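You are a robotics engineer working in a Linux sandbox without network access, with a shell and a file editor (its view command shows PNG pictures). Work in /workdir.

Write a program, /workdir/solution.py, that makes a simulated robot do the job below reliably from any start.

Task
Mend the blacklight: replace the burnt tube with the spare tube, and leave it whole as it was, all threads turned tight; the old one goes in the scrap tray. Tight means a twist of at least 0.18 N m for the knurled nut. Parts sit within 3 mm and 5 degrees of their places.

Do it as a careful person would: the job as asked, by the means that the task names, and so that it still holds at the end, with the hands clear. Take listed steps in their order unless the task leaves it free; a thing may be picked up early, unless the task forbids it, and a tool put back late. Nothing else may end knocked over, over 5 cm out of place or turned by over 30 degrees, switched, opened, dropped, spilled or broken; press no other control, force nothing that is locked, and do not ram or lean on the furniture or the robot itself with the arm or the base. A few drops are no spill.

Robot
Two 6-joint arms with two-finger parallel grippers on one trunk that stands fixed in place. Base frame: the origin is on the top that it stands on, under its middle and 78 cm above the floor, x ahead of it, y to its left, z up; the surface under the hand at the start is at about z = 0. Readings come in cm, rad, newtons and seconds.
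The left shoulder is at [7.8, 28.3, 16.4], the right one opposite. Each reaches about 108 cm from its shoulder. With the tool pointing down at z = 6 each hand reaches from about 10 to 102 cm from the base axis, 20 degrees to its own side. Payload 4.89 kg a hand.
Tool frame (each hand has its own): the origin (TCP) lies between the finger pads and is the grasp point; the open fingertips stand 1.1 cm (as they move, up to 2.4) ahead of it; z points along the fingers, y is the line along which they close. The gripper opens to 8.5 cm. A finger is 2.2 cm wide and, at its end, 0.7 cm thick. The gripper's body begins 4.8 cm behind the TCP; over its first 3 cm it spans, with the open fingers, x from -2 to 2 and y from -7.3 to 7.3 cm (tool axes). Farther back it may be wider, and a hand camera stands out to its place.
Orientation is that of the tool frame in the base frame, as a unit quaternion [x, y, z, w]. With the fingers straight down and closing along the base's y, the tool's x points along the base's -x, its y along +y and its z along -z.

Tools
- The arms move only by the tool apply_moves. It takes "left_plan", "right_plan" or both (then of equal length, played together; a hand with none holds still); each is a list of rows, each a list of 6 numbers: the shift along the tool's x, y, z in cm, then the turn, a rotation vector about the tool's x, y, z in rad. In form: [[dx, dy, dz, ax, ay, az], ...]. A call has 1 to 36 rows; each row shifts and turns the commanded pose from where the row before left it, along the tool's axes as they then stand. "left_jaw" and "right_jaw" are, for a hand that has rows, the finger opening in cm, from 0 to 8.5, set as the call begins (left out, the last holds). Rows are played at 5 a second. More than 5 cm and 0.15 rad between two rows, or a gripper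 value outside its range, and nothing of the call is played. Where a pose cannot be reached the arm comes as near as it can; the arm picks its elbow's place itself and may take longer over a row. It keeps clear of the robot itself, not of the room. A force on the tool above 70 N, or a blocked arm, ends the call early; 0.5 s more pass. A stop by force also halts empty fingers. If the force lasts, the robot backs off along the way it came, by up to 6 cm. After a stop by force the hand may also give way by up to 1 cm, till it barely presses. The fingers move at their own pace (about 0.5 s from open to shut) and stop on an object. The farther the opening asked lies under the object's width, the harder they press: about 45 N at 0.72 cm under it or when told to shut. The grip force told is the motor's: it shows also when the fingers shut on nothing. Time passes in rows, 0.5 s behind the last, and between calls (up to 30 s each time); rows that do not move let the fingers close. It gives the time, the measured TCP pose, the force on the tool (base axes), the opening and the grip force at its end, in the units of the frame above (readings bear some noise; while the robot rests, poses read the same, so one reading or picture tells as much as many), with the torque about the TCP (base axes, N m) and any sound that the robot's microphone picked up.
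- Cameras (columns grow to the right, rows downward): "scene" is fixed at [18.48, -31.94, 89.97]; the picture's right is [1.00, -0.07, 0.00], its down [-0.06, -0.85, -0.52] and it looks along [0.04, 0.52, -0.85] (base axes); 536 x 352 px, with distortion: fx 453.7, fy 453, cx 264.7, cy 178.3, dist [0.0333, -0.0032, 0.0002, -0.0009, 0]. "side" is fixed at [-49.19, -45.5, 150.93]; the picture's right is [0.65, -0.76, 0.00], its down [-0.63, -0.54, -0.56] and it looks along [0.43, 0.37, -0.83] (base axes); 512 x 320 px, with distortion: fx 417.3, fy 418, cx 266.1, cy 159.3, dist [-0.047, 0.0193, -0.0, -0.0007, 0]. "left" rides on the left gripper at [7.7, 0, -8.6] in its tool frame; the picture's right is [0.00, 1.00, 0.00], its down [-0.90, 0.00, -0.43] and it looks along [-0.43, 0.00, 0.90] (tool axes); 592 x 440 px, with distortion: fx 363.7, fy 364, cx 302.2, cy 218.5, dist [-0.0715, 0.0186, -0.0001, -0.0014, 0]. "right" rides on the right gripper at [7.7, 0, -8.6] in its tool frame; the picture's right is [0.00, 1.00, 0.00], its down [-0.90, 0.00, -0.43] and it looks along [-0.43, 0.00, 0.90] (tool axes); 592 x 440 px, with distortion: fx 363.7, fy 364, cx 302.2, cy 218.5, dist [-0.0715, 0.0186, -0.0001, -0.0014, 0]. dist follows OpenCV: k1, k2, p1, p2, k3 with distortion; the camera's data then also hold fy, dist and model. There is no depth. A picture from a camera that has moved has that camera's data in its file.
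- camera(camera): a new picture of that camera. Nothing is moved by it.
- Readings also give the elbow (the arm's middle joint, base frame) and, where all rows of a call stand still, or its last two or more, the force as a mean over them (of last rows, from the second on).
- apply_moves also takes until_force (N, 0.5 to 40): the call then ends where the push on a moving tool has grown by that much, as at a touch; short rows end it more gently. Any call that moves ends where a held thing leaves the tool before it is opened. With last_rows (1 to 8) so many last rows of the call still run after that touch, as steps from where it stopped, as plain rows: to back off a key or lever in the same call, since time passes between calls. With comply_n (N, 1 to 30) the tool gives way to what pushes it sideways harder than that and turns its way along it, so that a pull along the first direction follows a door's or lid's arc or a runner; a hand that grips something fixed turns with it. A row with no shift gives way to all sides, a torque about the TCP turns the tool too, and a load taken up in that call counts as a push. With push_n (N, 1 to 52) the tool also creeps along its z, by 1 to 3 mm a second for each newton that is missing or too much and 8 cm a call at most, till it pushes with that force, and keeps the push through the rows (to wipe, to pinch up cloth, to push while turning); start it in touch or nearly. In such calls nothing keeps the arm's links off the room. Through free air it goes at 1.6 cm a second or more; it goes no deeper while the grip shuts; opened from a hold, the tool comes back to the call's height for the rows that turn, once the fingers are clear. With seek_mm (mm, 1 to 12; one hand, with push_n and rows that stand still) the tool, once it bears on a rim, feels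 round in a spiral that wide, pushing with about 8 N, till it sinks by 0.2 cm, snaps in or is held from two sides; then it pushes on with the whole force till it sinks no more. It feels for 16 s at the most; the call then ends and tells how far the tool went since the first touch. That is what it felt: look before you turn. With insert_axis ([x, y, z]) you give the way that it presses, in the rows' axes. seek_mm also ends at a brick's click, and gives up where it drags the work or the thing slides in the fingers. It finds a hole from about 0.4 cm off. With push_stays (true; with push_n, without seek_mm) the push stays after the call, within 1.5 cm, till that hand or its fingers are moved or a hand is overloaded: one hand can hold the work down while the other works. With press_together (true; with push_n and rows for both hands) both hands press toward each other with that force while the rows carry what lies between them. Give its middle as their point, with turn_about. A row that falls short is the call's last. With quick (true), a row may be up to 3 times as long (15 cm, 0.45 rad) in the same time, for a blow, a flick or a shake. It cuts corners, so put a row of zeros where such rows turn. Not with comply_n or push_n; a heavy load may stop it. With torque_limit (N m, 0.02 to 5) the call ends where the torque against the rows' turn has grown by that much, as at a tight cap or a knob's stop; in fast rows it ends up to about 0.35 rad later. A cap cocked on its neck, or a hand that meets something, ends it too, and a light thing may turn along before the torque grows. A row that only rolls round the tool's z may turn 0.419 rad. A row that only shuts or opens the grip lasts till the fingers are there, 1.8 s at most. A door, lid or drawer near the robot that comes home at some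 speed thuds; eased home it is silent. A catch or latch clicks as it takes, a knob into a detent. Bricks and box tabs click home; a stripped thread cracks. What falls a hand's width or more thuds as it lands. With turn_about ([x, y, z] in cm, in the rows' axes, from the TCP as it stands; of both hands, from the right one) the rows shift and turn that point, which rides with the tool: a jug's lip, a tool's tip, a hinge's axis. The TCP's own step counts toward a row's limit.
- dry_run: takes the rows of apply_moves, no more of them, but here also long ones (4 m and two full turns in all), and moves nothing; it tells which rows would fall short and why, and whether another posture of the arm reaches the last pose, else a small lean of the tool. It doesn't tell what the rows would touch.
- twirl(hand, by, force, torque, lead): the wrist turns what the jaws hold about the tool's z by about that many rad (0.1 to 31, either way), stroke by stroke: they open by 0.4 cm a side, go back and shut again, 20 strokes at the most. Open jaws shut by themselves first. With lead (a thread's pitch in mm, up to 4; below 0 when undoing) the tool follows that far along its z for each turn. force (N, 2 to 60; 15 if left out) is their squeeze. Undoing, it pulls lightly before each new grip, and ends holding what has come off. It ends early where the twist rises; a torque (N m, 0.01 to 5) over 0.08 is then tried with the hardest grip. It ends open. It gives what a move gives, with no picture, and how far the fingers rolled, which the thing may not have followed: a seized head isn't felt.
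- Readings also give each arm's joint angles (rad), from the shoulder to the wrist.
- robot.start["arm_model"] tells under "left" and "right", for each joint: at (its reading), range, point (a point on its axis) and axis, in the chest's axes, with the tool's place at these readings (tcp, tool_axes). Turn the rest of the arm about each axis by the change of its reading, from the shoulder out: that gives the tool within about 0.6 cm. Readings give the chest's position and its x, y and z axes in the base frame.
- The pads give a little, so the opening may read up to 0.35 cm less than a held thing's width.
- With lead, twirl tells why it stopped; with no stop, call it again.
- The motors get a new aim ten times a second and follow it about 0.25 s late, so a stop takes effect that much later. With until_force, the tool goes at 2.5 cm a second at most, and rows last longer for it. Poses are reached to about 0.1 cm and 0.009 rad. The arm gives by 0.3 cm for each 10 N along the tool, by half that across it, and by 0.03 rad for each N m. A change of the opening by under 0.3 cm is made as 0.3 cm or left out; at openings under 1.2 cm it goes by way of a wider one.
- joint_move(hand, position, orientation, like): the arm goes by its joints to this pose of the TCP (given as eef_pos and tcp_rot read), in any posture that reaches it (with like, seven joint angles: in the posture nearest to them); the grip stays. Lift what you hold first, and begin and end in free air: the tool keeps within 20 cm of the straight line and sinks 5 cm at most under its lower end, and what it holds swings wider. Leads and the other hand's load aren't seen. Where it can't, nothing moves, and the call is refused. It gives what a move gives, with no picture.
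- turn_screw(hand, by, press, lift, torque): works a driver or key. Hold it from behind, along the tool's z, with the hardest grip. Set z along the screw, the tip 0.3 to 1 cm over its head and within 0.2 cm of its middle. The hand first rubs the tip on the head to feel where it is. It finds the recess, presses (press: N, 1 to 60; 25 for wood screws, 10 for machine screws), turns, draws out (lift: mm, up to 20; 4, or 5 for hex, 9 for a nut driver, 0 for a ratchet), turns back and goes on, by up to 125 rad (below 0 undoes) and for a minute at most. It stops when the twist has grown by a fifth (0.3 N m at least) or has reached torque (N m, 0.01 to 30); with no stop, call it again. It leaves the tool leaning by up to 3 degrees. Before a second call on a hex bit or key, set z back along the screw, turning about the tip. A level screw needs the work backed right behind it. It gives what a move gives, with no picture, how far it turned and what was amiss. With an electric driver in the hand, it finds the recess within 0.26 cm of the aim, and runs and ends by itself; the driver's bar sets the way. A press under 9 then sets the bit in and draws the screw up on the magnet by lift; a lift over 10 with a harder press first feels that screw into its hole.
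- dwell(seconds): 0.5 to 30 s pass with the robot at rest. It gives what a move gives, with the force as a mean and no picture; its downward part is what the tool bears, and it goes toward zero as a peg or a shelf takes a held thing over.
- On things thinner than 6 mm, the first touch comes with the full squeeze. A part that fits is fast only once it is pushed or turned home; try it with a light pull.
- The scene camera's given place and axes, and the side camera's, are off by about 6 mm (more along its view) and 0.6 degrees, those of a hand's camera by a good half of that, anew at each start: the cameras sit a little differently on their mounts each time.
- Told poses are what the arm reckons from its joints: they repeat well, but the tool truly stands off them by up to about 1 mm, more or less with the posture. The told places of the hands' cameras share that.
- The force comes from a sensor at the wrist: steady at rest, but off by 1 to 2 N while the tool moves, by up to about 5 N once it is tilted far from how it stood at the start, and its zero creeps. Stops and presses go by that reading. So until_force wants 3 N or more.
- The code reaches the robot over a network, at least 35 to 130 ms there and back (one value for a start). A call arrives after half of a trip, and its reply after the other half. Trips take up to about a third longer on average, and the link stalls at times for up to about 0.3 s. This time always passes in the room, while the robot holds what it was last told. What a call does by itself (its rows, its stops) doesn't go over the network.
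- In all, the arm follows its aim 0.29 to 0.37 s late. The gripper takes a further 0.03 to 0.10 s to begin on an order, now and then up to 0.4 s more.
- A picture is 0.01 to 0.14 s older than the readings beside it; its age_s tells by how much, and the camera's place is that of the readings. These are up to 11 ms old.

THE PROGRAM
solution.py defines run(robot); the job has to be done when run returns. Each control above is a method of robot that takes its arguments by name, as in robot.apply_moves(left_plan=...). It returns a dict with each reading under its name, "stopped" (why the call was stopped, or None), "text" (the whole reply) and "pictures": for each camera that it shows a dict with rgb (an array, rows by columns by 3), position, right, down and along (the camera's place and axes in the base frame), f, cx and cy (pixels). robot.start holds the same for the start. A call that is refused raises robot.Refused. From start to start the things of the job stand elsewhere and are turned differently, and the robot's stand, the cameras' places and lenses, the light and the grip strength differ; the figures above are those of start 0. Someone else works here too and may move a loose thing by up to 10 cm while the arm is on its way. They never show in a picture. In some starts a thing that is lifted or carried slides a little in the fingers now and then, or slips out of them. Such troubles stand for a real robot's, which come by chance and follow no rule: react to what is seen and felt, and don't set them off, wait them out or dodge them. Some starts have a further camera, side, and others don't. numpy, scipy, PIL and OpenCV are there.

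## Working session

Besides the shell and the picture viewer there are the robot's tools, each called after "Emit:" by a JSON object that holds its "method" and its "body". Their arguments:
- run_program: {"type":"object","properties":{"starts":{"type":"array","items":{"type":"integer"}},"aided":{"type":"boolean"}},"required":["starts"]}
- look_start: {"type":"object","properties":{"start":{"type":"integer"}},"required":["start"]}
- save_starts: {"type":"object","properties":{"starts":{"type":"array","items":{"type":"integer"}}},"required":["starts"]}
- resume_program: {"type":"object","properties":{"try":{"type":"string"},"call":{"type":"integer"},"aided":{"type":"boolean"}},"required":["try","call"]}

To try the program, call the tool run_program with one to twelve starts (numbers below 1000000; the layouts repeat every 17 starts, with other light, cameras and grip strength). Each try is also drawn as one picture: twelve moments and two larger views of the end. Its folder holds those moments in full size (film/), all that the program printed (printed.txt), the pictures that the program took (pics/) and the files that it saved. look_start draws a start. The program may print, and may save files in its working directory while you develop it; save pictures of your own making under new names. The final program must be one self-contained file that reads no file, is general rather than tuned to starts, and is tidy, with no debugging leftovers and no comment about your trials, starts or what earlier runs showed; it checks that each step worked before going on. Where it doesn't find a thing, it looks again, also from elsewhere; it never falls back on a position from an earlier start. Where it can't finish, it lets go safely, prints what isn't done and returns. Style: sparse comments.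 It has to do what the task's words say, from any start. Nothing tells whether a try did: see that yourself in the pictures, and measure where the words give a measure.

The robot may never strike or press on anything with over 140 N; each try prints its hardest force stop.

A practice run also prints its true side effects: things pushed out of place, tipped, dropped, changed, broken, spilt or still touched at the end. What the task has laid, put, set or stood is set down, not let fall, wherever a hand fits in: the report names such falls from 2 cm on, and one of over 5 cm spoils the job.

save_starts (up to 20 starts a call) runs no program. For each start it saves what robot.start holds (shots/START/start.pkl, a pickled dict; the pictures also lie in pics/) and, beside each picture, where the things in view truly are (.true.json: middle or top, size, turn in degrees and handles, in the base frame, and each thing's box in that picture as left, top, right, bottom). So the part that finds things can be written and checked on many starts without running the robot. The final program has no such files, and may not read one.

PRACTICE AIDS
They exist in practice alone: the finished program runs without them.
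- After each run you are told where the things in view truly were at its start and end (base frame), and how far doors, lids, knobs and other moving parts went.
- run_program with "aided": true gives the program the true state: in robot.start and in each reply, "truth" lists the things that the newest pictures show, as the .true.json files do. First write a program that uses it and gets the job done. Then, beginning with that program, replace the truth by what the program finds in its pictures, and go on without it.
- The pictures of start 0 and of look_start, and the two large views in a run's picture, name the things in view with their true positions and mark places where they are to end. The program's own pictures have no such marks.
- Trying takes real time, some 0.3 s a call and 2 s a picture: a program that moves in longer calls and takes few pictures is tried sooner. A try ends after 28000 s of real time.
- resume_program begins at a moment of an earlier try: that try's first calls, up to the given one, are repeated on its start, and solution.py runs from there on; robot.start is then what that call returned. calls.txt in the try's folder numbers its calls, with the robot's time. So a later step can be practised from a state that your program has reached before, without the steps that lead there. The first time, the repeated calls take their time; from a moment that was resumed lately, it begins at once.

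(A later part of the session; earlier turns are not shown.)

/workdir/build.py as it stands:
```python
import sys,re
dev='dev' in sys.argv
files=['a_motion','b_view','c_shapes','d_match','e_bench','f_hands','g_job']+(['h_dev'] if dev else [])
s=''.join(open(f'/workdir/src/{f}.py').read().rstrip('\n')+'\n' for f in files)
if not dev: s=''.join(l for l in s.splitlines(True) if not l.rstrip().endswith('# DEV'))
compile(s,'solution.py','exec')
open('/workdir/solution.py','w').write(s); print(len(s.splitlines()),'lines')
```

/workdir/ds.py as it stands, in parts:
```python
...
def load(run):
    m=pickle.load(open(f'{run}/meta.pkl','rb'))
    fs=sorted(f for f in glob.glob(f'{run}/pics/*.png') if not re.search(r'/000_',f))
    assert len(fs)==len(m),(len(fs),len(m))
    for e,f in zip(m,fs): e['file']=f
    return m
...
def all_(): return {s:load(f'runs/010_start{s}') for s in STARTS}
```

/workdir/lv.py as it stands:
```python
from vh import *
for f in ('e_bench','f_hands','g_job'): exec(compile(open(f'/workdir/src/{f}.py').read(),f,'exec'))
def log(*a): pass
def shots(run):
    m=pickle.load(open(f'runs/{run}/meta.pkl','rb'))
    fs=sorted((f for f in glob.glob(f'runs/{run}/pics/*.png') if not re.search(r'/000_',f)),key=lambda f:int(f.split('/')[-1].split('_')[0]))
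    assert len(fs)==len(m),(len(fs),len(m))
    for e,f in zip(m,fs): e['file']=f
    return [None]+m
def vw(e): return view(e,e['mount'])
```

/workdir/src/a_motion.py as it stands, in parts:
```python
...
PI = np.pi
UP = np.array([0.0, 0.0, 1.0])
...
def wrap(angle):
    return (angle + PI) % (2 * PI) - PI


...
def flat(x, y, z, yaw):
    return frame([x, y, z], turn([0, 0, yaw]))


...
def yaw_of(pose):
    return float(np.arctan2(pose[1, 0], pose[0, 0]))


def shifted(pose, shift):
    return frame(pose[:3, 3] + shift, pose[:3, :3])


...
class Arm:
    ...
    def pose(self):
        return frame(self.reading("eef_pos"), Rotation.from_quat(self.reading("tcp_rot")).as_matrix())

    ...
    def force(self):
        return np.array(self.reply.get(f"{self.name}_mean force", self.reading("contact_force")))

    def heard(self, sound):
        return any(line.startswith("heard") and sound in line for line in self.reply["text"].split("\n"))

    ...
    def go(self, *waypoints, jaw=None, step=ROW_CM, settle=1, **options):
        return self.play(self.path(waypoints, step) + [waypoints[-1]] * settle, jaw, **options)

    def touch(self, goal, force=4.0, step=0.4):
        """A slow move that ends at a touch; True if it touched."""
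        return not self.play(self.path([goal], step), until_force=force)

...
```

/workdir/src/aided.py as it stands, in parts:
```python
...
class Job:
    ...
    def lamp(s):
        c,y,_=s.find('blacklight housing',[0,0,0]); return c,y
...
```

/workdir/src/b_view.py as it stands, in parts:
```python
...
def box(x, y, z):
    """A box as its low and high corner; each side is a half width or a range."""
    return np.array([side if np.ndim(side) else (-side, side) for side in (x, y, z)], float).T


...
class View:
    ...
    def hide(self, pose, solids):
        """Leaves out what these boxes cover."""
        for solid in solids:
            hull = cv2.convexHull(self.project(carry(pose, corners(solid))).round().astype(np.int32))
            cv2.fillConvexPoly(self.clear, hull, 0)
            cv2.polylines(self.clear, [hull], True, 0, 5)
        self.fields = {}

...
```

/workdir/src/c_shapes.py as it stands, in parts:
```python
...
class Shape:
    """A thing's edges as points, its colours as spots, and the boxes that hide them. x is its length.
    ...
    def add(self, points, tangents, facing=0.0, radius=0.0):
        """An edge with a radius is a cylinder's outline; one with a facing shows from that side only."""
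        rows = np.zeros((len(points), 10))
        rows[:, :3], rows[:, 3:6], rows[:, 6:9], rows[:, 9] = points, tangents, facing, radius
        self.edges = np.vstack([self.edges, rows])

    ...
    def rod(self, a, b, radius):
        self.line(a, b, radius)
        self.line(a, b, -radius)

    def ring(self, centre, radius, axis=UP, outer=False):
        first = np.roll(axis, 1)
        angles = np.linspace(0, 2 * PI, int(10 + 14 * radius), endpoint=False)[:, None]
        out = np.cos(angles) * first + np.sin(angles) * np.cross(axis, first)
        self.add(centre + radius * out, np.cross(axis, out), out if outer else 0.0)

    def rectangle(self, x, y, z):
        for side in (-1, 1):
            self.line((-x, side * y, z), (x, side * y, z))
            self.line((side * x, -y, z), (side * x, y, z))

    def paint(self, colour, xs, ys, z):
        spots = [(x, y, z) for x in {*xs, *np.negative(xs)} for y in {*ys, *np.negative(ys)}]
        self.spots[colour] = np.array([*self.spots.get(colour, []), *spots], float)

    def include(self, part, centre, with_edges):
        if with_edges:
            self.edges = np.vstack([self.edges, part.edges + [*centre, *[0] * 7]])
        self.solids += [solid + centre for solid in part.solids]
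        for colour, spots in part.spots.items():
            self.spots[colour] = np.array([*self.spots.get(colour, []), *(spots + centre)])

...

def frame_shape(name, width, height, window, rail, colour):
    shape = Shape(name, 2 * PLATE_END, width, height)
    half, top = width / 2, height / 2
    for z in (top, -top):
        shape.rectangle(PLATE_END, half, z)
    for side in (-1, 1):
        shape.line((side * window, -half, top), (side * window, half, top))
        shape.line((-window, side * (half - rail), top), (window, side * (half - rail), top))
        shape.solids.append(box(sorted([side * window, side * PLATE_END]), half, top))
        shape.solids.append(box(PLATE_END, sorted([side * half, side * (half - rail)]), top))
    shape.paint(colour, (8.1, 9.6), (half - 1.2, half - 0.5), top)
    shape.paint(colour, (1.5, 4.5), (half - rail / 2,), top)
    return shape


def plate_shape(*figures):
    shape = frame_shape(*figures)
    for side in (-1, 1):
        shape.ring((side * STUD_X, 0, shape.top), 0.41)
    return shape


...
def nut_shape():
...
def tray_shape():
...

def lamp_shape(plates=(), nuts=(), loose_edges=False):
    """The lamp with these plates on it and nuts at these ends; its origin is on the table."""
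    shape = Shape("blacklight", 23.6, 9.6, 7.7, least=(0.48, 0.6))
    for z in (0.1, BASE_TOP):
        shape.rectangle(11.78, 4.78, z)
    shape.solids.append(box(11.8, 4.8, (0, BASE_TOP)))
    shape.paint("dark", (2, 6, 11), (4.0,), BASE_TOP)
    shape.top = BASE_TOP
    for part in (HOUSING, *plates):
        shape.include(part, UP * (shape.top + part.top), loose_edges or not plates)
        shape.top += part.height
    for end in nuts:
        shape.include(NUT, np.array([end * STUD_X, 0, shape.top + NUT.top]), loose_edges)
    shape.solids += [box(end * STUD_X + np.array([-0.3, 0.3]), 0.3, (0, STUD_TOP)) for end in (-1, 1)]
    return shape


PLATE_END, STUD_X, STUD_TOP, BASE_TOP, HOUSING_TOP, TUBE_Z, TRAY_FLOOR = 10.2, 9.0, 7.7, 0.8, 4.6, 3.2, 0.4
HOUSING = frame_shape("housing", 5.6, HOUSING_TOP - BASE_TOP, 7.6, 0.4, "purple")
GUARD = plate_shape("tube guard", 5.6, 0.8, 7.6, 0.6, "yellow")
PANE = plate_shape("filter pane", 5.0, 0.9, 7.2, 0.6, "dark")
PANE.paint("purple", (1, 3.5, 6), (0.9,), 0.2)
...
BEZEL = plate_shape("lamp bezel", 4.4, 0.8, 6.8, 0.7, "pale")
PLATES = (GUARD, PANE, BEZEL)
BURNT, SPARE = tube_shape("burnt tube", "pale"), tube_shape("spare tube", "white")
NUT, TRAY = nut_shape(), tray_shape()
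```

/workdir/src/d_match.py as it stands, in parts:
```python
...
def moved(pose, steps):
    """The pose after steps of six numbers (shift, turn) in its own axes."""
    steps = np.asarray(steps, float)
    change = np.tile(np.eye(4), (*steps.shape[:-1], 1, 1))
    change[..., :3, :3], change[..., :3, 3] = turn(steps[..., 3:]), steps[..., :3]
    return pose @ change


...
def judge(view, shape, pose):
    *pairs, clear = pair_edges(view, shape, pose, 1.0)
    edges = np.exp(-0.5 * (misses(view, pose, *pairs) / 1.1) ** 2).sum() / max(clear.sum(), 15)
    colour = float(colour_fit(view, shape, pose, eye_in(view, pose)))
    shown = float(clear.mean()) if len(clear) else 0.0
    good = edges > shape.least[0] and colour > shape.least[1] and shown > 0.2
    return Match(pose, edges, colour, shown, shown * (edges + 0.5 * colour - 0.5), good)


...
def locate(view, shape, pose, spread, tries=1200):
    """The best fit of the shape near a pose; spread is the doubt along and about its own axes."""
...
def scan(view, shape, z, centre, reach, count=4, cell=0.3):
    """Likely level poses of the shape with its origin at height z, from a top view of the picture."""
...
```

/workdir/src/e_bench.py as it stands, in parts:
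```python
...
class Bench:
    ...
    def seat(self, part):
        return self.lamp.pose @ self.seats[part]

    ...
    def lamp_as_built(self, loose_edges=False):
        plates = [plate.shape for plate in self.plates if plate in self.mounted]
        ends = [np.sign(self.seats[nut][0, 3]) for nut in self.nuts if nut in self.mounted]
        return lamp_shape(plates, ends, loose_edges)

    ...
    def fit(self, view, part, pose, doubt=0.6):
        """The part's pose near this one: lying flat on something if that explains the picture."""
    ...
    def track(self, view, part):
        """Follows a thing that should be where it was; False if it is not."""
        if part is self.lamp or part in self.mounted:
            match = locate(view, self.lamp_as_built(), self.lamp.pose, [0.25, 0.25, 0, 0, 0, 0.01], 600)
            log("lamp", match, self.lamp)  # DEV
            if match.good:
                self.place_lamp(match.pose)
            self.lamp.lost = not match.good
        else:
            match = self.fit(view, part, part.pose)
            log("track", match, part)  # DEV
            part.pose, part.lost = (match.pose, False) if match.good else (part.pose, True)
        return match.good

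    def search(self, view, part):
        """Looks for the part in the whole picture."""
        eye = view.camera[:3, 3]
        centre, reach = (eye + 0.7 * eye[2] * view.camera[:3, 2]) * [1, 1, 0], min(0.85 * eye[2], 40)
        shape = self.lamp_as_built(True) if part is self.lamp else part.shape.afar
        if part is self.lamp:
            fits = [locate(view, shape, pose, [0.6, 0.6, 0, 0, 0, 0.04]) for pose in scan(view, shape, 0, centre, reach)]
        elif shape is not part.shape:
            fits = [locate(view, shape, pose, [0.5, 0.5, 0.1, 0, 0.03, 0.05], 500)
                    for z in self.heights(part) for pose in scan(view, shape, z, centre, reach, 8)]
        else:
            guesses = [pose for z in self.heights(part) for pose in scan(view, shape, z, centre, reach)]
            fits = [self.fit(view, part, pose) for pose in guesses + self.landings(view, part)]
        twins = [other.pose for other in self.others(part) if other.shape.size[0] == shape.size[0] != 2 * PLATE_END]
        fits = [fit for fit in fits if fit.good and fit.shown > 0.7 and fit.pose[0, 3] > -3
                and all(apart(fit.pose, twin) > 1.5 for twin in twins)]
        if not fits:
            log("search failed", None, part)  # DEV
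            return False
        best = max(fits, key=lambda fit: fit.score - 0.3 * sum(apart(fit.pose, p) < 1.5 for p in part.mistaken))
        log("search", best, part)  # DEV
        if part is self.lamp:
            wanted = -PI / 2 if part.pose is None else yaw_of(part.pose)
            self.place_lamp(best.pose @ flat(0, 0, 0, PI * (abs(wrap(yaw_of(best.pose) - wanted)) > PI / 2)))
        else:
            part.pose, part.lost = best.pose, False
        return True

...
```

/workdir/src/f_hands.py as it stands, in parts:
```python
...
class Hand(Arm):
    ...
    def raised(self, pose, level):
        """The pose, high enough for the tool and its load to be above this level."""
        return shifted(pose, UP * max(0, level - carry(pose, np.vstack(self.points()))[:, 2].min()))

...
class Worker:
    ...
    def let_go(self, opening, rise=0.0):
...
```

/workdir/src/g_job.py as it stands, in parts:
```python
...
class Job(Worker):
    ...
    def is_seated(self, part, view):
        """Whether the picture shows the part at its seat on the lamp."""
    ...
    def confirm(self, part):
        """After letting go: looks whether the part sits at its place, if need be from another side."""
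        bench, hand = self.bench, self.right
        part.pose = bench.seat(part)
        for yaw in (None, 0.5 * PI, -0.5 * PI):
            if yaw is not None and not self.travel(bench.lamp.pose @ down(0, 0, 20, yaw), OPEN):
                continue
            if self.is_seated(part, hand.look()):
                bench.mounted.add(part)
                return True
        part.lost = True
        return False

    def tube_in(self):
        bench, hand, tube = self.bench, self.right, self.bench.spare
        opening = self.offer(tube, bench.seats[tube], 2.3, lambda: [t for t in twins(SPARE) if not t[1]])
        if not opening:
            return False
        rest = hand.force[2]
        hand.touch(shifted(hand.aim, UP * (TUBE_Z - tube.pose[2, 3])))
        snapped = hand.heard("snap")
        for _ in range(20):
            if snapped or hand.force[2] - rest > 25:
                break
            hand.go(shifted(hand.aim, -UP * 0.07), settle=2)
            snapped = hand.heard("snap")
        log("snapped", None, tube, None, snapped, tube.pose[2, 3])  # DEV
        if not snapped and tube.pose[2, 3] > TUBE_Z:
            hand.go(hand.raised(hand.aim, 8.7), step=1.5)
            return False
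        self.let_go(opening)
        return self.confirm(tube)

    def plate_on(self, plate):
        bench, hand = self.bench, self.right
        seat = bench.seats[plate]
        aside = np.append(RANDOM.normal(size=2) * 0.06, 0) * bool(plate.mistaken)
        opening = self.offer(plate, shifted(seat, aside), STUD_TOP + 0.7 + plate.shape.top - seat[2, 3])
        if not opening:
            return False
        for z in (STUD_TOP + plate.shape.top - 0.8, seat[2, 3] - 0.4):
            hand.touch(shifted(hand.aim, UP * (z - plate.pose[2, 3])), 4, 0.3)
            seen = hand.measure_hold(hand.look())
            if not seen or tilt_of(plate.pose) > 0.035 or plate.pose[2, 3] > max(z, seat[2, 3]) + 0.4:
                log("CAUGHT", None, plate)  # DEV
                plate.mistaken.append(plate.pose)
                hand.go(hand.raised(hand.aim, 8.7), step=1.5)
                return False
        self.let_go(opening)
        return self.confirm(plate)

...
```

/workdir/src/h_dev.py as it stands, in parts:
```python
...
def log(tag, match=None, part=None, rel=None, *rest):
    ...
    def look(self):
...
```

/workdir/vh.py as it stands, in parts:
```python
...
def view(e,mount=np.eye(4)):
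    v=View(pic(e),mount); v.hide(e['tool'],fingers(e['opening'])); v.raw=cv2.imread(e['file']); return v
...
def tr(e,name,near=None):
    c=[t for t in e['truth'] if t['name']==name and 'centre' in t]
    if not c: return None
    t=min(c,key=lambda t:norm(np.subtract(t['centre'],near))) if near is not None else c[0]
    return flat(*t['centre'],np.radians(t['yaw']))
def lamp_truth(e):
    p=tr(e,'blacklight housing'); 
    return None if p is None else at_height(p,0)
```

```bash
cd /workdir; python3 - <<'E'
p='src/c_shapes.py'; s=open(p).read()
s=s.replace('''def frame_shape(name, width, height, window, rail, colour):
    shape = Shape(name, 2 * PLATE_END, width, height)
    half, top = width / 2, height / 2
    for z in (top, -top):
        shape.rectangle(PLATE_END, half, z)
''','''def frame_shape(name, length, width, height, window, rail, colour):
    shape = Shape(name, length, width, height)
    end, half, top = shape.size / 2
    for z in (top, -top):
        shape.rectangle(end, half, z)
''')
s=s.replace('''sorted([side * window, side * PLATE_END]), half, top))
        shape.solids.append(box(PLATE_END, sorted''','''sorted([side * window, side * end]), half, top))
        shape.solids.append(box(end, sorted''')
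s=s.replace('''def plate_shape(*figures):
    shape = frame_shape(*figures)''','''def plate_shape(name, *figures):
    shape = frame_shape(name, 2 * PLATE_END, *figures)''')
s=s.replace('''frame_shape("housing", 5.6, HOUSING_TOP - BASE_TOP, 7.6, 0.4, "purple")''','''frame_shape("housing", 20.72, 5.78, HOUSING_TOP - BASE_TOP, 7.78, 0.38, "purple")''')
s=s.replace('''PANE = plate_shape(''','''GUARD.solids += [box((x - 0.15, x + 0.15), 2.2, 0.15) for x in range(-6, 7, 2)]
PANE = plate_shape(''')
open(p,'w').write(s)
E
cat > t14.py <<'E'
from lv import *
import sys
A=all_(); M=pickle.load(open('mounts.pkl','rb'))
SH={s.name:s for s in (GUARD,PANE,BEZEL,SPARE,NUT)}
def shape_for(name,variant):
    pl={'tube guard':(),'spare tube':(),'filter pane':(GUARD,),'lamp bezel':(GUARD,PANE),'knurled nut':PLATES}[name]
    sh=lamp_shape(pl,(),False)
    if variant>=1:
        top=sh.top
        for end in (-1,1):
            sh.rod((end*9,0,top+0.1),(end*9,0,7.5),0.29)
            sh.ring((end*9,0,7.7),0.2)
    return sh
rng=np.random.default_rng(1)
for variant in (0,1):
  for name in SH:
    R=[]
    for s in STARTS:
        seen=False
        for e in A[s]:
            seen|=e['tag']=='left burnt tube'
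            if seen and e['tag'] in ('low held '+name,) and e['hand']=='right':
                L=lamp_truth(e); T=tr(e,name,e['tool'][:3,3])
                if L is None or T is None or T[2,3]<4: continue
                v=view(e,M[s]); sh=SH[name]
                sp=np.array([0.08, 0.04, 0.4, 0, 0.01, 0] if sh is NUT else [0.4, 0.06, 0.35, 0.01, 0.04, 0.008])
                h=locate(v,sh,T,sp); v.hide(h.pose,sh.bulk)
                m=locate(v,shape_for(name,variant),moved(L,rng.normal(size=6)*[.1,.1,0,0,0,.003]),[.25,.25,0,0,0,.01],600)
                el=m.pose[:2,3]-L[:2,3]; eh=h.pose[:2,3]-T[:2,3]
                R.append([m.edges,m.colour,m.shown,*el,np.degrees(wrap(yaw_of(m.pose)-yaw_of(L))),*(el-eh),np.degrees(wrap(yaw_of(m.pose)-yaw_of(h.pose)))*(sh is not NUT)])
    R=np.array(R); print(variant,name,len(R),'min',R[:,:3].min(0),'mean',R[:,3:].mean(0).round(2),'sd',R[:,3:].std(0).round(2),'max',abs(R[:,6:]).max(0).round(2))
S=shots('014_start3')
for variant in (0,1):
  R=[]
  for i in range(49,86):
    e=S[i]; T=tr(e,'tube guard')
    if e['tool'][2,3]>12: continue
    v=vw(e); h=locate(v,GUARD,T,[0.4, 0.06, 0.35, 0.01, 0.04, 0.008]); v.hide(h.pose,GUARD.bulk)
    m=locate(v,shape_for('tube guard',variant),moved(flat(18,0,0,-PI/2),rng.normal(size=6)*[.1,.1,0,0,0,.003]),[.25,.25,0,0,0,.01],600)
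    R.append([m.edges,m.colour,m.shown,*(m.pose[:2,3]-[18,0]),np.degrees(yaw_of(m.pose))+90])
  R=np.array(R); print(R.min(0),R.mean(0),R.std(0))
E
python3 t14.py
```

```text
0 tube guard 9 min [0.738 0.603 0.198] mean [ 0.02 -0.01 -0.04  0.01  0.01  0.12] sd [0.05 0.07 0.1  0.03 0.02 0.35] max [0.07 0.05 0.65]
0 filter pane 9 min [0.684 0.5   0.417] mean [-0.    0.04 -0.05 -0.01  0.01  0.13] sd [0.05 0.06 0.11 0.03 0.05 0.29] max [0.05 0.08 0.65]
0 lamp bezel 9 min [0.754 0.77  0.45 ] mean [-0.    0.03 -0.03  0.01  0.04  0.04] sd [0.05 0.06 0.11 0.04 0.07 0.16] max [0.06 0.15 0.35]
0 spare tube 10 min [0.777 0.581 0.375] mean [ 0.01 -0.04 -0.01  0.   -0.07  0.1 ] sd [  0.05   0.08   0.11   0.05   0.1  139.25] max [  0.08   0.35 179.96]
0 knurled nut 18 min [0.725 0.557 0.479] mean [ 0.   -0.01 -0.03  0.01 -0.    0.  ] sd [0.06 0.1  0.12 0.05 0.07 0.  ] max [0.14 0.13 0.  ]
1 tube guard 9 min [0.719 0.603 0.156] mean [ 0.02 -0.01 -0.05  0.01  0.01  0.09] sd [0.05 0.07 0.09 0.03 0.02 0.34] max [0.07 0.05 0.61]
1 filter pane 9 min [0.679 0.5   0.271] mean [-0.    0.03 -0.05 -0.01  0.    0.09] sd [0.05 0.07 0.12 0.03 0.05 0.23] max [0.05 0.08 0.45]
1 lamp bezel 9 min [0.754 0.771 0.245] mean [-0.    0.02 -0.03  0.01  0.03  0.09] sd [0.05 0.07 0.13 0.03 0.06 0.11] max [0.06 0.12 0.36]
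1 spare tube 10 min [0.741 0.584 0.299] mean [ 0.01 -0.03 -0.01  0.   -0.06  0.12] sd [  0.05   0.08   0.1    0.05   0.11 139.24] max [  0.08   0.36 179.94]
1 knurled nut 18 min [0.799 0.557 0.303] mean [ 0.01 -0.01 -0.08  0.02  0.    0.  ] sd [0.06 0.1  0.14 0.05 0.07 0.  ] max [0.12 0.14 0.  ]
[ 0.621  0.472  0.165 -0.045 -0.007 -0.021] [0.867 0.763 0.282 0.013 0.019 0.109] [0.07  0.084 0.046 0.085 0.013 0.052]
[ 0.634  0.472  0.14  -0.043 -0.006 -0.095] [0.865 0.765 0.228 0.01  0.019 0.105] [0.069 0.084 0.037 0.077 0.013 0.064]
```

```bash
cd /workdir; python3 - <<'E'
p='src/c_shapes.py'; s=open(p).read()
old=s[s.index('def lamp_shape('):s.index('PLATE_END, STUD_X, STUD_TOP')]
new='''def foot_shape():
    """The lamp's foot plate alone, whatever lies on the lamp. Its origin is on the table."""
    shape = Shape("blacklight", 23.6, 9.6, 7.7, least=(0.5, 0.4))
    for z in (0.1, BASE_TOP):
        shape.rectangle(11.78, 4.78, z)
    shape.solids.append(box(11.8, 4.8, (0, BASE_TOP)))
    shape.solids += [box(end * STUD_X + np.array([-0.3, 0.3]), 0.3, (0, STUD_TOP)) for end in (-1, 1)]
    shape.paint("dark", (2, 6, 11), (4.0,), BASE_TOP)
    shape.top = BASE_TOP
    return shape


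def lamp_shape(plates=(), nuts=(), loose_edges=False):
    """The lamp with these plates on it and nuts at these ends."""
    shape = foot_shape()
    for part in (HOUSING, *plates):
        shape.include(part, UP * (shape.top + part.top), loose_edges or not plates)
        shape.top += part.height
    for end in nuts:
        shape.include(NUT, np.array([end * STUD_X, 0, shape.top + NUT.top]), loose_edges)
    return shape


'''
s=s.replace(old,new)
s=s.replace('''NUT, TRAY = nut_shape(), tray_shape()''','''NUT, TRAY, FOOT = nut_shape(), tray_shape(), foot_shape()
FOOT.solids.append(box(10.4, 2.9, (BASE_TOP, 7.1)))''')
open(p,'w').write(s)

p='src/d_match.py'; s=open(p).read()
s=s.replace("and shown > 0.2","and shown > 0.12")
open(p,'w').write(s)

p='src/e_bench.py'; s=open(p).read()
s=s.replace('''            match = locate(view, self.lamp_as_built(), self.lamp.pose, [0.25, 0.25, 0, 0, 0, 0.01], 600)
''','''            spread = [0.25, 0.25, 0, 0, 0, 0.01]
            match = locate(view, self.lamp_as_built(), self.lamp.pose, spread, 600)
            match = match if match.good else locate(view, FOOT, self.lamp.pose, spread, 600)
''')
s=s.replace('''            fits = [locate(view, shape, pose, [0.6, 0.6, 0, 0, 0, 0.04]) for pose in scan(view, shape, 0, centre, reach)]
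''','''            fits = [locate(view, model, pose, [0.6, 0.6, 0, 0, 0, 0.04])
                    for model in (shape, FOOT) for pose in scan(view, model, 0, centre, reach, 3)]
''')
s=s.replace('''if fit.good and fit.shown > 0.7 and fit.pose[0, 3] > -3''','''if fit.good and fit.shown > 0.7 and fit.score > 0.3 and fit.pose[0, 3] > -3''')
open(p,'w').write(s)

p='src/g_job.py'; s=open(p).read()
s=s.replace('''        part.pose = bench.seat(part)
        for yaw in (None''','''        part.pose = bench.seat(part)
        bench.mounted.add(part)
        for yaw in (None''')
s=s.replace('''            if self.is_seated(part, hand.look()):
                bench.mounted.add(part)
                return True
        part.lost = True
''','''            if self.is_seated(part, hand.look()):
                return True
        bench.mounted.remove(part)
        part.lost = True
''')
old=s[s.index('        rest = hand.force[2]\n'):s.index('        self.let_go(opening)\n        return self.confirm(tube)')]
new='''        rest = hand.force[2]
        hand.touch(shifted(hand.aim, UP * (TUBE_Z - 0.3 - tube.pose[2, 3])))
        while not hand.heard("snap") and hand.force[2] - rest < 28 and tube.pose[2, 3] > TUBE_Z - 1.6:
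            hand.go(shifted(hand.aim, -UP * 0.12), settle=2)
        log("snapped", None, tube, None, hand.heard("snap"), tube.pose[2, 3])  # DEV
        if not hand.heard("snap") and len(tube.mistaken) < 3:
            tube.mistaken.append(tube.pose)
            hand.go(hand.raised(hand.aim, 8.7), step=1.5)
            return False
'''
s=s.replace(old,new)
s=s.replace('''        for z in (STUD_TOP + plate.shape.top - 0.8, seat[2, 3] - 0.4):
            hand.touch(shifted(hand.aim, UP * (z - plate.pose[2, 3])), 4, 0.3)''','''        for z, force in ((STUD_TOP + plate.shape.top - 0.8, 4), (seat[2, 3] - 0.4, 6)):
            hand.touch(shifted(hand.aim, UP * (z - plate.pose[2, 3])), force, 0.3)''')
open(p,'w').write(s)
E
python3 build.py dev
cat > sl.py <<'E'
import sys,re,glob
# short view of a run: only what is unusual
for d in sorted(glob.glob(f'/workdir/runs/{sys.argv[1]}_start*')):
    if len(sys.argv)>2 and d.split('start')[1] not in sys.argv[2:]: continue
    print('==',d.split('/')[-1]); step=''; shown=None
    for l in open(d+'/log.txt'):
        l=l.rstrip()
        if 'STEP' in l: step=l; continue
        odd=any(k in l for k in ('BAD','SLIP','RELAY','CAUGHT','NOT ENG','TROUBLE','crack','thud','snapped','left 0','left 1','left 2','blocked','out of reach')) or ('search' in l and 'look the' not in step)
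        m=re.search(r'ERR \[\s*(\S+)\s+(\S+)\s+(\S+)\s*\]',l)
        if m and max(abs(float(m[1])),abs(float(m[2])),abs(float(m[3]))/2)>0.3 and 'search' not in l: odd=True
        if odd:
            if shown!=step: print(step); shown=step
            print(' ',l[:165])
E
```

```text
1652 lines
```

Emit:
{"method": "run_program", "body": {"starts": [3,0,8,9,11,14], "aided": true}}

```text
start 3: the program ran to its end; ended at 613 s after 414 calls; force stops 0; side effects: none; picture: runs/015_start3/film.png
truly, at the start (base frame, cm): tube guard middle [18.0, 0.0, 5.0], turned -90.0 degrees; filter pane middle [18.0, 0.0, 5.8], turned -90.0 degrees; lamp bezel middle [18.0, 0.0, 6.7], turned -90.0 degrees; spare tube middle [23.6, 30.1, 1.1], turned -176.0 degrees; knurled nut middle [18.0, 9.0, 7.9], turned -90.0 degrees; knurled nut middle [18.0, -9.0, 7.9], turned -90.0 degrees; scrap top [25.0, -29.0, 0.4], turned -90.0 degrees; leaflet middle [44.3, 1.6, 13.3], turned -82.0 degrees; blacklight housing middle [18.0, 0.0, 3.9], turned -90.0 degrees; tube cradle middle [16.3, 30.0, 1.1], turned -115.0 degrees
truly, at the end (base frame, cm): tube guard middle [18.1, 0.0, 5.0], turned -90.0 degrees; filter pane middle [18.0, 0.0, 5.8], turned -90.0 degrees; lamp bezel middle [18.0, -0.1, 6.7], turned -90.0 degrees; spare tube middle [18.1, 0.0, 3.2], turned -90.0 degrees; knurled nut middle [18.0, 9.0, 7.9], turned -41.0 degrees; knurled nut middle [18.1, -9.0, 7.9], turned -17.0 degrees; burnt tube middle [24.9, -27.4, 1.2], turned -90.0 degrees; scrap top [25.0, -29.0, 0.4], turned -90.0 degrees; leaflet middle [44.3, 1.6, 13.3], turned -82.0 degrees; blacklight housing middle [18.1, 0.0, 3.9], turned -90.0 degrees
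The blacklight is mended and the burnt tube lies in the scrap tray.

start 0: the program ran to its end; ended at 210 s after 118 calls; force stops 0; side effects: none; picture: runs/015_start0/film.png
truly, at the start (base frame, cm): tube guard middle [18.0, 20.0, 5.0], turned -90.0 degrees; filter pane middle [18.0, 20.0, 5.8], turned -90.0 degrees; lamp bezel middle [18.0, 20.0, 6.7], turned -90.0 degrees; spare tube middle [23.5, 55.5, 1.2], turned -169.0 degrees; knurled nut middle [18.0, 29.0, 7.9], turned -90.0 degrees; knurled nut middle [18.0, 11.0, 7.9], turned -90.0 degrees; scrap top [25.0, -9.0, 0.4], turned -90.0 degrees; leaflet middle [43.5, 17.7, 13.3], turned -95.0 degrees; blacklight housing middle [18.0, 20.0, 3.9], turned -90.0 degrees; tube cradle middle [17.1, 56.2, 1.1], turned -128.0 degrees; scrap tray middle [25.0, -9.0, 1.3], turned -90.0 degrees
truly, at the end (base frame, cm): tube guard middle [18.1, 20.0, 5.0], turned -90.0 degrees; filter pane middle [18.1, 20.0, 5.9], turned -90.0 degrees; lamp bezel middle [24.1, 19.5, 1.0], turned -91.0 degrees; spare tube middle [23.5, 55.5, 1.2], turned -169.0 degrees; knurled nut middle [22.2, 35.5, 0.8], turned -43.0 degrees; knurled nut middle [16.6, 4.0, 0.8], turned -44.0 degrees; scrap top [25.0, -9.0, 0.4], turned -90.0 degrees; leaflet middle [43.5, 17.7, 13.3], turned -95.0 degrees; blacklight housing middle [18.0, 20.0, 3.9], turned -90.0 degrees; scrap tray middle [25.0, -9.0, 1.3], turned -90.0 degrees
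Stopped, because the lamp bezel lies where it cannot be gripped. Not done: take the lamp bezel off; take the filter pane off; take the tube guard off; put the burnt tube in the scrap tray; fit the spare tube; put the tube guard back; put the filter pane back; put the lamp bezel back; screw a nut on tight; screw a nut on tight; check the result.

start 8: the program ran to its end; ended at 693 s after 737 calls; force stops 1, the hardest at 70 N; side effects: none; picture: runs/015_start8/film.png
truly, at the start (base frame, cm): tube guard middle [18.0, 15.0, 5.0], turned -90.0 degrees; filter pane middle [18.0, 15.0, 5.8], turned -90.0 degrees; lamp bezel middle [18.0, 15.0, 6.7], turned -90.0 degrees; spare tube middle [18.5, 43.0, 0.8], turned 81.0 degrees; knurled nut middle [18.0, 24.0, 7.9], turned -90.0 degrees; knurled nut middle [18.0, 6.0, 7.9], turned -90.0 degrees; scrap top [25.0, -14.0, 0.4], turned -90.0 degrees; leaflet middle [43.6, 15.2, 13.3], turned -93.0 degrees; scrap tray middle [25.0, -14.0, 1.3], turned -90.0 degrees; tube cradle middle [26.0, 43.0, 1.1], turned -90.0 degrees; blacklight housing middle [18.0, 15.0, 3.9], turned -90.0 degrees
truly, at the end (base frame, cm): tube guard middle [18.0, 14.9, 5.0], turned -90.0 degrees; filter pane middle [18.0, 14.9, 5.8], turned -90.0 degrees; lamp bezel middle [18.0, 14.9, 6.7], turned -90.0 degrees; spare tube middle [18.0, 14.9, 3.2], turned 90.0 degrees; knurled nut middle [18.0, 23.9, 7.9], turned -36.0 degrees; knurled nut middle [17.9, 5.9, 7.9], turned -155.0 degrees; burnt tube middle [25.0, -13.4, 1.2], turned -90.0 degrees; scrap top [25.0, -14.0, 0.4], turned -90.0 degrees; leaflet middle [43.6, 15.2, 13.3], turned -93.0 degrees; blacklight housing middle [18.0, 14.9, 3.9],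 turned -90.0 degrees
The blacklight is mended and the burnt tube lies in the scrap tray.

start 9: the program ran to its end; ended at 620 s after 552 calls; force stops 0; side effects: none; picture: runs/015_start9/film.png
truly, at the start (base frame, cm): tube guard middle [13.0, 5.0, 5.0], turned -90.0 degrees; filter pane middle [13.0, 5.0, 5.8], turned -90.0 degrees; lamp bezel middle [13.0, 5.0, 6.7], turned -90.0 degrees; spare tube middle [9.3, 29.6, 0.8], turned -13.0 degrees; knurled nut middle [13.0, 14.0, 7.9], turned -90.0 degrees; knurled nut middle [13.0, -4.0, 7.9], turned -90.0 degrees; scrap top [20.0, -24.0, 0.4], turned -90.0 degrees; leaflet middle [37.4, 7.4, 13.3], turned -93.0 degrees; tube cradle middle [21.0, 33.0, 1.1], turned -90.0 degrees
truly, at the end (base frame, cm): tube guard middle [13.3, 5.1, 5.0], turned -90.0 degrees; filter pane middle [13.3, 5.0, 5.8], turned -90.0 degrees; lamp bezel middle [13.3, 5.0, 6.7], turned -90.0 degrees; spare tube middle [13.3, 5.0, 3.2], turned 90.0 degrees; knurled nut middle [13.3, 14.0, 7.9], turned -22.0 degrees; knurled nut middle [13.3, -4.0, 7.9], turned -38.0 degrees; burnt tube middle [19.7, -23.6, 1.2], turned -90.0 degrees; scrap top [20.0, -24.0, 0.4], turned -90.0 degrees; leaflet middle [37.4, 7.4, 13.3], turned -93.0 degrees; blacklight housing middle [13.3, 5.0, 3.9], turned -90.0 degrees
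The blacklight is mended and the burnt tube lies in the scrap tray.

start 11: the program ran to its end; ended at 230 s after 124 calls; force stops 0; side effects: none; picture: runs/015_start11/film.png
truly, at the start (base frame, cm): tube guard middle [18.0, 0.0, 5.0], turned -90.0 degrees; filter pane middle [18.0, 0.0, 5.8], turned -90.0 degrees; lamp bezel middle [18.0, 0.0, 6.7], turned -90.0 degrees; spare tube middle [15.8, 22.5, 0.8], turned -46.0 degrees; knurled nut middle [18.0, 9.0, 7.9], turned -90.0 degrees; knurled nut middle [18.0, -9.0, 7.9], turned -90.0 degrees; scrap top [25.0, -29.0, 0.4], turned -90.0 degrees; leaflet middle [43.4, -10.4, 13.3], turned -84.0 degrees
truly, at the end (base frame, cm): tube guard middle [18.1, 0.0, 5.0], turned -90.0 degrees; filter pane middle [18.1, 0.0, 5.9], turned -90.0 degrees; lamp bezel middle [18.1, 0.0, 6.7], turned -90.0 degrees; spare tube middle [15.8, 22.5, 0.8], turned -46.0 degrees; knurled nut middle [24.5, 15.1, 0.8], turned -44.0 degrees; knurled nut middle [16.6, -16.1, 0.8], turned -16.0 degrees; scrap top [25.0, -29.0, 0.4], turned -90.0 degrees; blacklight housing middle [18.0, 0.0, 3.9], turned -90.0 degrees; leaflet middle [43.4, -10.4, 13.3], turned -84.0 degrees; tube cradle middle [26.0, 28.0, 1.1], turned -90.0 degrees; scrap tray middle [25.0, -29.0, 1.3], turned -90.0 degrees
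Stopped, because the lamp bezel lies where it cannot be gripped. Not done: take the lamp bezel off; take the filter pane off; take the tube guard off; put the burnt tube in the scrap tray; fit the spare tube; put the tube guard back; put the filter pane back; put the lamp bezel back; screw a nut on tight; screw a nut on tight; check the result.

start 14: the program ran to its end; ended at 684 s after 447 calls; force stops 0; side effects: none; picture: runs/015_start14/film.png
truly, at the start (base frame, cm): tube guard middle [18.0, 10.0, 5.0], turned -90.0 degrees; filter pane middle [18.0, 10.0, 5.8], turned -90.0 degrees; lamp bezel middle [18.0, 10.0, 6.7], turned -90.0 degrees; spare tube middle [25.8, 34.9, 1.3], turned -8.0 degrees; knurled nut middle [18.0, 19.0, 7.9], turned -90.0 degrees; knurled nut middle [18.0, 1.0, 7.9], turned -90.0 degrees; scrap top [25.0, -19.0, 0.4], turned -90.0 degrees; leaflet middle [44.5, 10.2, 13.3], turned -93.0 degrees
truly, at the end (base frame, cm): tube guard middle [18.0, 9.9, 5.0], turned -90.0 degrees; filter pane middle [17.9, 9.8, 5.8], turned -90.0 degrees; lamp bezel middle [18.0, 9.9, 6.7], turned -90.0 degrees; spare tube middle [18.0, 9.9, 3.2], turned 90.0 degrees; knurled nut middle [18.0, 18.9, 7.9], turned -16.0 degrees; knurled nut middle [18.0, 0.9, 7.9], turned -38.0 degrees; burnt tube middle [24.9, -18.2, 1.2], turned -90.0 degrees; scrap top [25.0, -19.0, 0.4], turned -90.0 degrees; leaflet middle [44.5, 10.2, 13.3], turned -93.0 degrees; blacklight housing middle [18.0, 9.9, 3.9], turned -90.0 degrees
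The blacklight is mended and the burnt tube lies in the scrap tray.
```

```bash
cd /workdir; python3 sl.py 015; grep -B6 -A3 '70 N\|above' runs/015_start8/log.txt | cut -c1-200 | head -30
```

```text
== 015_start0
 185.0 STEP take the lamp bezel off
   200.8 SLIP
   205.8 search lamp bezel #23 ok e0.84 c0.99 s1.00 at [24.08 19.52  0.98] y-91.0 t23.4 ERR [-0.02  0.02 -0.02] -0.0 tt15
   205.8 TROUBLE the lamp bezel lies where it cannot be gripped
== 015_start11
 201.7 STEP take the lamp bezel off
   216.6 SLIP
   222.1 search lamp bezel #25 ok e0.91 c0.99 s1.00 at [14.51 -0.03  2.35] y-90.0 t68.8 ERR [-3.59 -0.03 -4.35] 0.0 tt0
   222.1 TROUBLE the lamp bezel lies where it cannot be gripped
== 015_start14
 270.0 STEP put the burnt tube in the scrap tray
   336.1 track scrap tray #49 ok e0.68 c0.95 s0.54 at [ 24.99 -18.23   1.3 ] y89.9 t0.0 ERR [-0.01  0.77  0.  ] -0.1 tt0
 343.7 STEP fit the spare tube
   369.8 snapped spare tube True 2.540
 437.7 STEP screw a nut on tight
   448.6 track knurled nut #79 BAD e0.00 c0.03 s1.00 at [24.24 25.03  0.8 ] y0.0 t0.0 ERR [-4.66  4.63  0.  ] 0.0 tt0
   452.0 search knurled nut #80 ok e0.88 c0.97 s1.00 at [28.9  20.33  0.8 ] y0.0 t0.0 ERR [-0.   -0.07  0.  ] 0.0 tt0
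   465.2 hold knurled nut #83 BAD e0.38 c0.97 s0.64 at [17.98 18.69  9.64] y52.5 t0.1 ERR [-0.02  0.09  0.14] -0.0 tt0 rel [-0.08  0.03  1.79]
   466.7 RELAY knurled nut
 563.0 STEP screw a nut on tight
   576.5 hold knurled nut #94 BAD e0.41 c0.97 s0.65 at [17.95  0.78  9.48] y42.9 t0.1 ERR [0.05 0.08 0.08] -0.0 tt0 rel [-0.03  0.01  1.97]
   578.0 RELAY knurled nut
== 015_start3
 255.1 STEP put the burnt tube in the scrap tray
   317.0 track scrap tray #48 ok e0.78 c0.96 s0.43 at [ 24.99 -27.31   1.3 ] y89.9 t0.0 ERR [-0.01  1.69  0.  ] -0.1 tt0
 325.0 STEP fit the spare tube
   352.6 snapped spare tube True 2.382
 398.7 STEP put the lamp bezel back
   408.8 track lamp bezel #71 BAD e0.32 c0.99 s1.00 at [29.4  -0.09  0.4 ] y-90.2 t0.0 ERR [0.   6.61 0.  ] -0.2 tt0
   411.9 search lamp bezel #72 ok e0.83 c0.99 s1.00 at [29.35 -6.66  0.4 ] y89.6 t0.0 ERR [-0.05  0.04  0.  ] -0.4 tt0
== 015_start8
  38.4 STEP take a nut off
   105.1 SLIP
   107.7 search knurled nut #12 ok e0.91 c0.97 s1.00 at [20.82  1.72  0.8 ] y0.0 t0.0 ERR [-0.18 -0.18 -0.2 ] -0.0 tt14
   117.7 hold knurled nut #14 BAD e0.43 c0.97 s0.62 at [20.9   1.73  5.19] y-90.0 t0.0 ERR [-0.   -0.17  0.19] 0.0 tt14 rel [-0.01  0.01  1.5 ]
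   119.6 hold knurled nut #15 BAD e0.48 c0.97 s0.58 at [16.19 -0.76  5.22] y-90.0 t0.0 ERR [-0.01 -0.16  0.12] 0.0 tt14 rel [-0.03  0.01  1.47]
 271.5 STEP put the burnt tube in the scrap tray
   333.8 track scrap tray #51 ok e0.66 c0.95 s0.65 at [ 24.97 -13.4    1.3 ] y90.1 t0.0 ERR [-0.03  0.6   0.  ] 0.1 tt0
 341.2 STEP fit the spare tube
   357.3 track spare tube #53 BAD e0.82 c0.56 s0.60 at [18.47 43.06  0.8 ] y80.7 t0.0 ERR [-0.03  0.06  0.  ] -0.3 tt0
   361.9 search spare tube #54 ok e0.96 c0.99 s1.00 at [18.41 43.27  0.8 ] y80.7 t0.0 ERR [-0.09  0.27 -0.  ] -0.3 tt0
   388.5 grasp spare tube left 2.165 3.400 [ 1.55 -0.    4.93]
   399.2 track spare tube #55 ok e0.66 c0.93 s1.00 at [17.92 43.02  0.95] y80.0 t1.0 ERR [-0.58  0.02  0.15] -1.0 tt0
   407.1 hold spare tube #56 BAD e0.28 c0.65 s0.61 at [19.39 43.46  4.93] y-100.5 t1.1 ERR [-0.21  0.36  0.43] -2.5 tt2 rel [1.37 0.07 4.68]
   407.1 RELAY spare tube
   409.8 hold spare tube #57 BAD e0.44 c0.48 s0.73 at [31.69 30.24  4.52] y-90.3 t1.7 ERR [-0.41 -0.16  0.12] -2.3 tt3 rel [1.43 0.11 5.23]
   417.0 track spare tube #58 ok e0.62 c0.80 s1.00 at [31.54 30.22  0.8 ] y-89.2 t0.0 ERR [-0.56 -0.18  0.  ] -0.2 tt0
   454.3 snapped spare tube True 3.104
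== 015_start9
 260.4 STEP put the burnt tube in the scrap tray
   323.3 hold burnt tube #48 ok e0.57 c0.77 s0.75 at [ 19.93 -23.47   9.4 ] y-90.6 t7.5 ERR [-0.07  0.03 -0.7 ] -0.6 tt15 rel [-0.1   0.03  2.6 ]
   323.3 track scrap tray #48 ok e0.78 c0.96 s0.40 at [ 20.07 -23.57   1.3 ] y89.8 t0.0 ERR [0.07 0.43 0.  ] -0.2 tt0
 331.8 STEP fit the spare tube
   343.4 track spare tube #50 BAD e0.63 c0.53 s0.76 at [ 9.5  29.54  0.8 ] y167.1 t0.0 ERR [ 0.2  -0.06  0.  ] 0.1 tt0
   347.7 search spare tube #51 ok e0.78 c0.97 s1.00 at [ 8.61 29.75  0.79] y167.5 t0.0 ERR [-0.69  0.15 -0.01] 0.5 tt0
   374.5 hold spare tube #53 BAD e0.51 c0.55 s0.40 at [10.37 27.2   4.69] y167.1 t0.7 ERR [ 0.37 -0.1  -0.11] 0.1 tt0 rel [5.83 0.03 2.08]
   374.5 RELAY spare tube
   377.8 hold spare tube #54 BAD e0.55 c0.56 s0.39 at [ 5.4  18.1   4.58] y-90.8 t0.9 ERR [ 0.2   0.2  -0.02] 0.2 tt2 rel [5.88 0.01 2.19]
   400.4 snapped spare tube True 3.149
 313.5    mv r [18.03 12.38 14.06] y-90 e[ 0.04 -0.03  0.05] F[-0.4  0.2  0. ] T[-0.02 -0.05 -0.01] o3.4 g0.0  
 313.5 lamp blacklight #46 ok e0.85 c0.97 s0.79 at [17.99 14.9   0.  ] y-90.1 t0.0 ERR [-0.01 -0.1   0.  ] -0.1 tt0
 313.5 grasp burnt tube right 0.500 3.400 [ 2.5  -0.    1.92]
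 315.6    mv r [18.   17.43 13.97] y-90 e[ 0.01  0.02 -0.02] F[-0.49  0.62  0.33] T[ 0.02 -0.08  0.01] o3.4 g0.1  
 315.6 lamp blacklight #47 ok e0.93 c0.98 s0.58 at [18.01 14.91  0.  ] y-90.1 t0.0 ERR [ 0.01 -0.09  0.  ] -0.1 tt0
 317.3    mv r [18.02 17.35  8.12] y-90 e[ 0.01 -0.05 -0.  ] F[-0.5  0.4  0.5] T[-0.06 -0.06  0.01] o3.4 g0.1  
 319.0    mv r [18.05 17.43  6.37] y-90 e[0.04 0.03 0.  ] F[-0.5  0.1  0.8] T[ 0.02 -0.07  0.02] o3.4 g0.1 STOP stops so far: 1, the hardest at 70 N | stopped in row 6 (right hand): the force on the t
 320.3    mv r [18.04 17.39 14.  ] y-90 e[ 0.04 -0.01  0.  ] F[-0.5  0.4  0. ] T[-0.04 -0.09 -0.02] o3.4 g0.1  stops so far: 1, the hardest at 70 N
 320.3 lamp blacklight #48 ok e0.93 c0.98 s0.60 at [18.01 14.9   0.  ] y-90.1 t0.0 ERR [ 0.01 -0.1   0.  ] -0.1 tt0
 320.3 grasp burnt tube right 0.790 1.900 [ 0.   -0.    1.98]
 322.5    mv r [16.82 14.89 12.12] y-90 e[-0.02 -0.01  0.01] F[-0.5 -0.3  0.7] T[ 0.05 -0.06  0.03] o1.92 g0.1  stops so far: 1, the hardest at 70 N
 322.5 lamp blacklight #49 ok e0.93 c0.96 s0.56 at [17.98 14.87  0.  ] y-90.1 t0.0 ERR [-0.02 -0.13  0.  ] -0.1 tt0
 324.0    mv r [17.35 14.82  8.16] y-90 e[ 0.01 -0.04  0.02] F[-0.6  0.   0.7] T[ 0.   -0.07  0.03] o1.92 g0.1  stops so far: 1, the hardest at 70 N
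 326.1    mv r [17.73 14.86  5.17] y-90 e[ 0.01 -0.01  0.  ] F[0.6 0.2 1.7] T[ 0.01 -0.05  0.02] o1.89 g0.1  stops so far: 1, the hardest at 70 N
 327.3    mv r [17.73 14.86  5.17] y-90 e[ 0.   -0.01  0.  ] F[-0.14 -0.07  1.16] T[-0.01 -0.05  0.01] o1.6 g19.6  stops so far: 1, the hardest at 70 N
 329.4    mv r [17.74 14.83  5.88] y-90 e[ 0.01 -0.03 -0.07] F[-0.7  0.   0.5] T[ 0.   -0.08  0.01] o1.6 g20.0  heard: pop | stops so far: 1, the hardest at 70 N
 331.0    mv r [17.74 14.84 11.5 ] y-90 e[ 0.01 -0.02 -0.05] F[-0.3  0.4  0.1] T[-0.06  0.    0.  ] o1.6 g19.5  stops so far: 1, the hardest at 70 N
 331.0 hold burnt tube #50 ok e0.78 c0.72 s0.48 at [18.03 14.94  9.31] y-90.1 t7.6 ERR [ 0.03 -0.06 -0.29] -0.1 tt0 rel [-0.08 -0.01  2.26]
 333.8    mv r [ 24.94 -13.66  11.73] y-90 e[-0.07  0.04 -0.02] F[-0.2  0.5  0.3] T[-0.06 -0.02 -0.01] o1.6 g20.0  stops so far: 1, the hardest at 70 N
 333.8 hold burnt tube #51 ok e0.64 c0.74 s0.56 at [ 24.99 -13.61   9.32] y-89.7 t1.0 ERR [-0.01 -0.01 -0.48] 0.3 tt7 rel [-0.14  0.02  2.43]
 333.8 track scrap tray #51 ok e0.66 c0.95 s0.65 at [ 24.97 -13.4    1.3 ] y90.1 t0.0 ERR [-0.03  0.6   0.  ] 0.1 tt0
 335.8    mv r [ 24.99 -13.6    4.83] y-90 e[-0.   -0.06  0.  ] F[-0.5 -0.2 -0.2] T[ 0.03 -0.08  0.  ] o1.6 g20.0  stops so far: 1, the hardest at 70 N
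 337.9    mv r [ 25.04 -13.54   3.12] y-90 e[ 0.05 -0.   -0.  ] F[-0.7  0.4  1.1] T[ 0.03 -0.11  0.  ] o1.6 g20.4 STOP stops so far: 1, the hardest at 70 N | stopped in row 6 (right hand): the force o
 339.0    mv r [ 25.05 -13.54   3.12] y-90 e[ 0.05 -0.   -0.  ] F[-0.55  0.37  0.84] T[-0.04 -0.09  0.  ] o3.37 g0.1  stops so far: 1, the hardest at 70 N
 341.2    mv r [ 24.99 -13.57  13.99] y-90 e[-0.01 -0.04 -0.01] F[-0.4 -0.2  0.1] T[ 0.03 -0.07 -0.02] o3.37 g0.0  stops so far: 1, the hardest at 70 N
 341.2 track burnt tube #52 ok e0.71 c0.80 s1.00 at [ 24.94 -13.46   1.18] y90.4 t1.4 ERR [-0.06 -0.06 -0.02] 0.4 tt0
 341.2 STEP fit the spare tube
 341.2 grasp spare tube right 2.197 3.400 [ 5.73 -0.    0.63]
 357.3    mv r [19.96 46.14  9.69] y-102 e[-0.07  0.01 -0.01] F[-0.7  1.2  1.2] T[-0.2  -0.12  0.03] o3.37 g0.1  stops so far: 1, the hardest at 70 N
 357.3 track spare tube #53 BAD e0.82 c0.56 s0.60 at [18.47 43.06  0.8 ] y80.7 t0.0 ERR [-0.03  0.06  0.  ] -0.3 tt0
```

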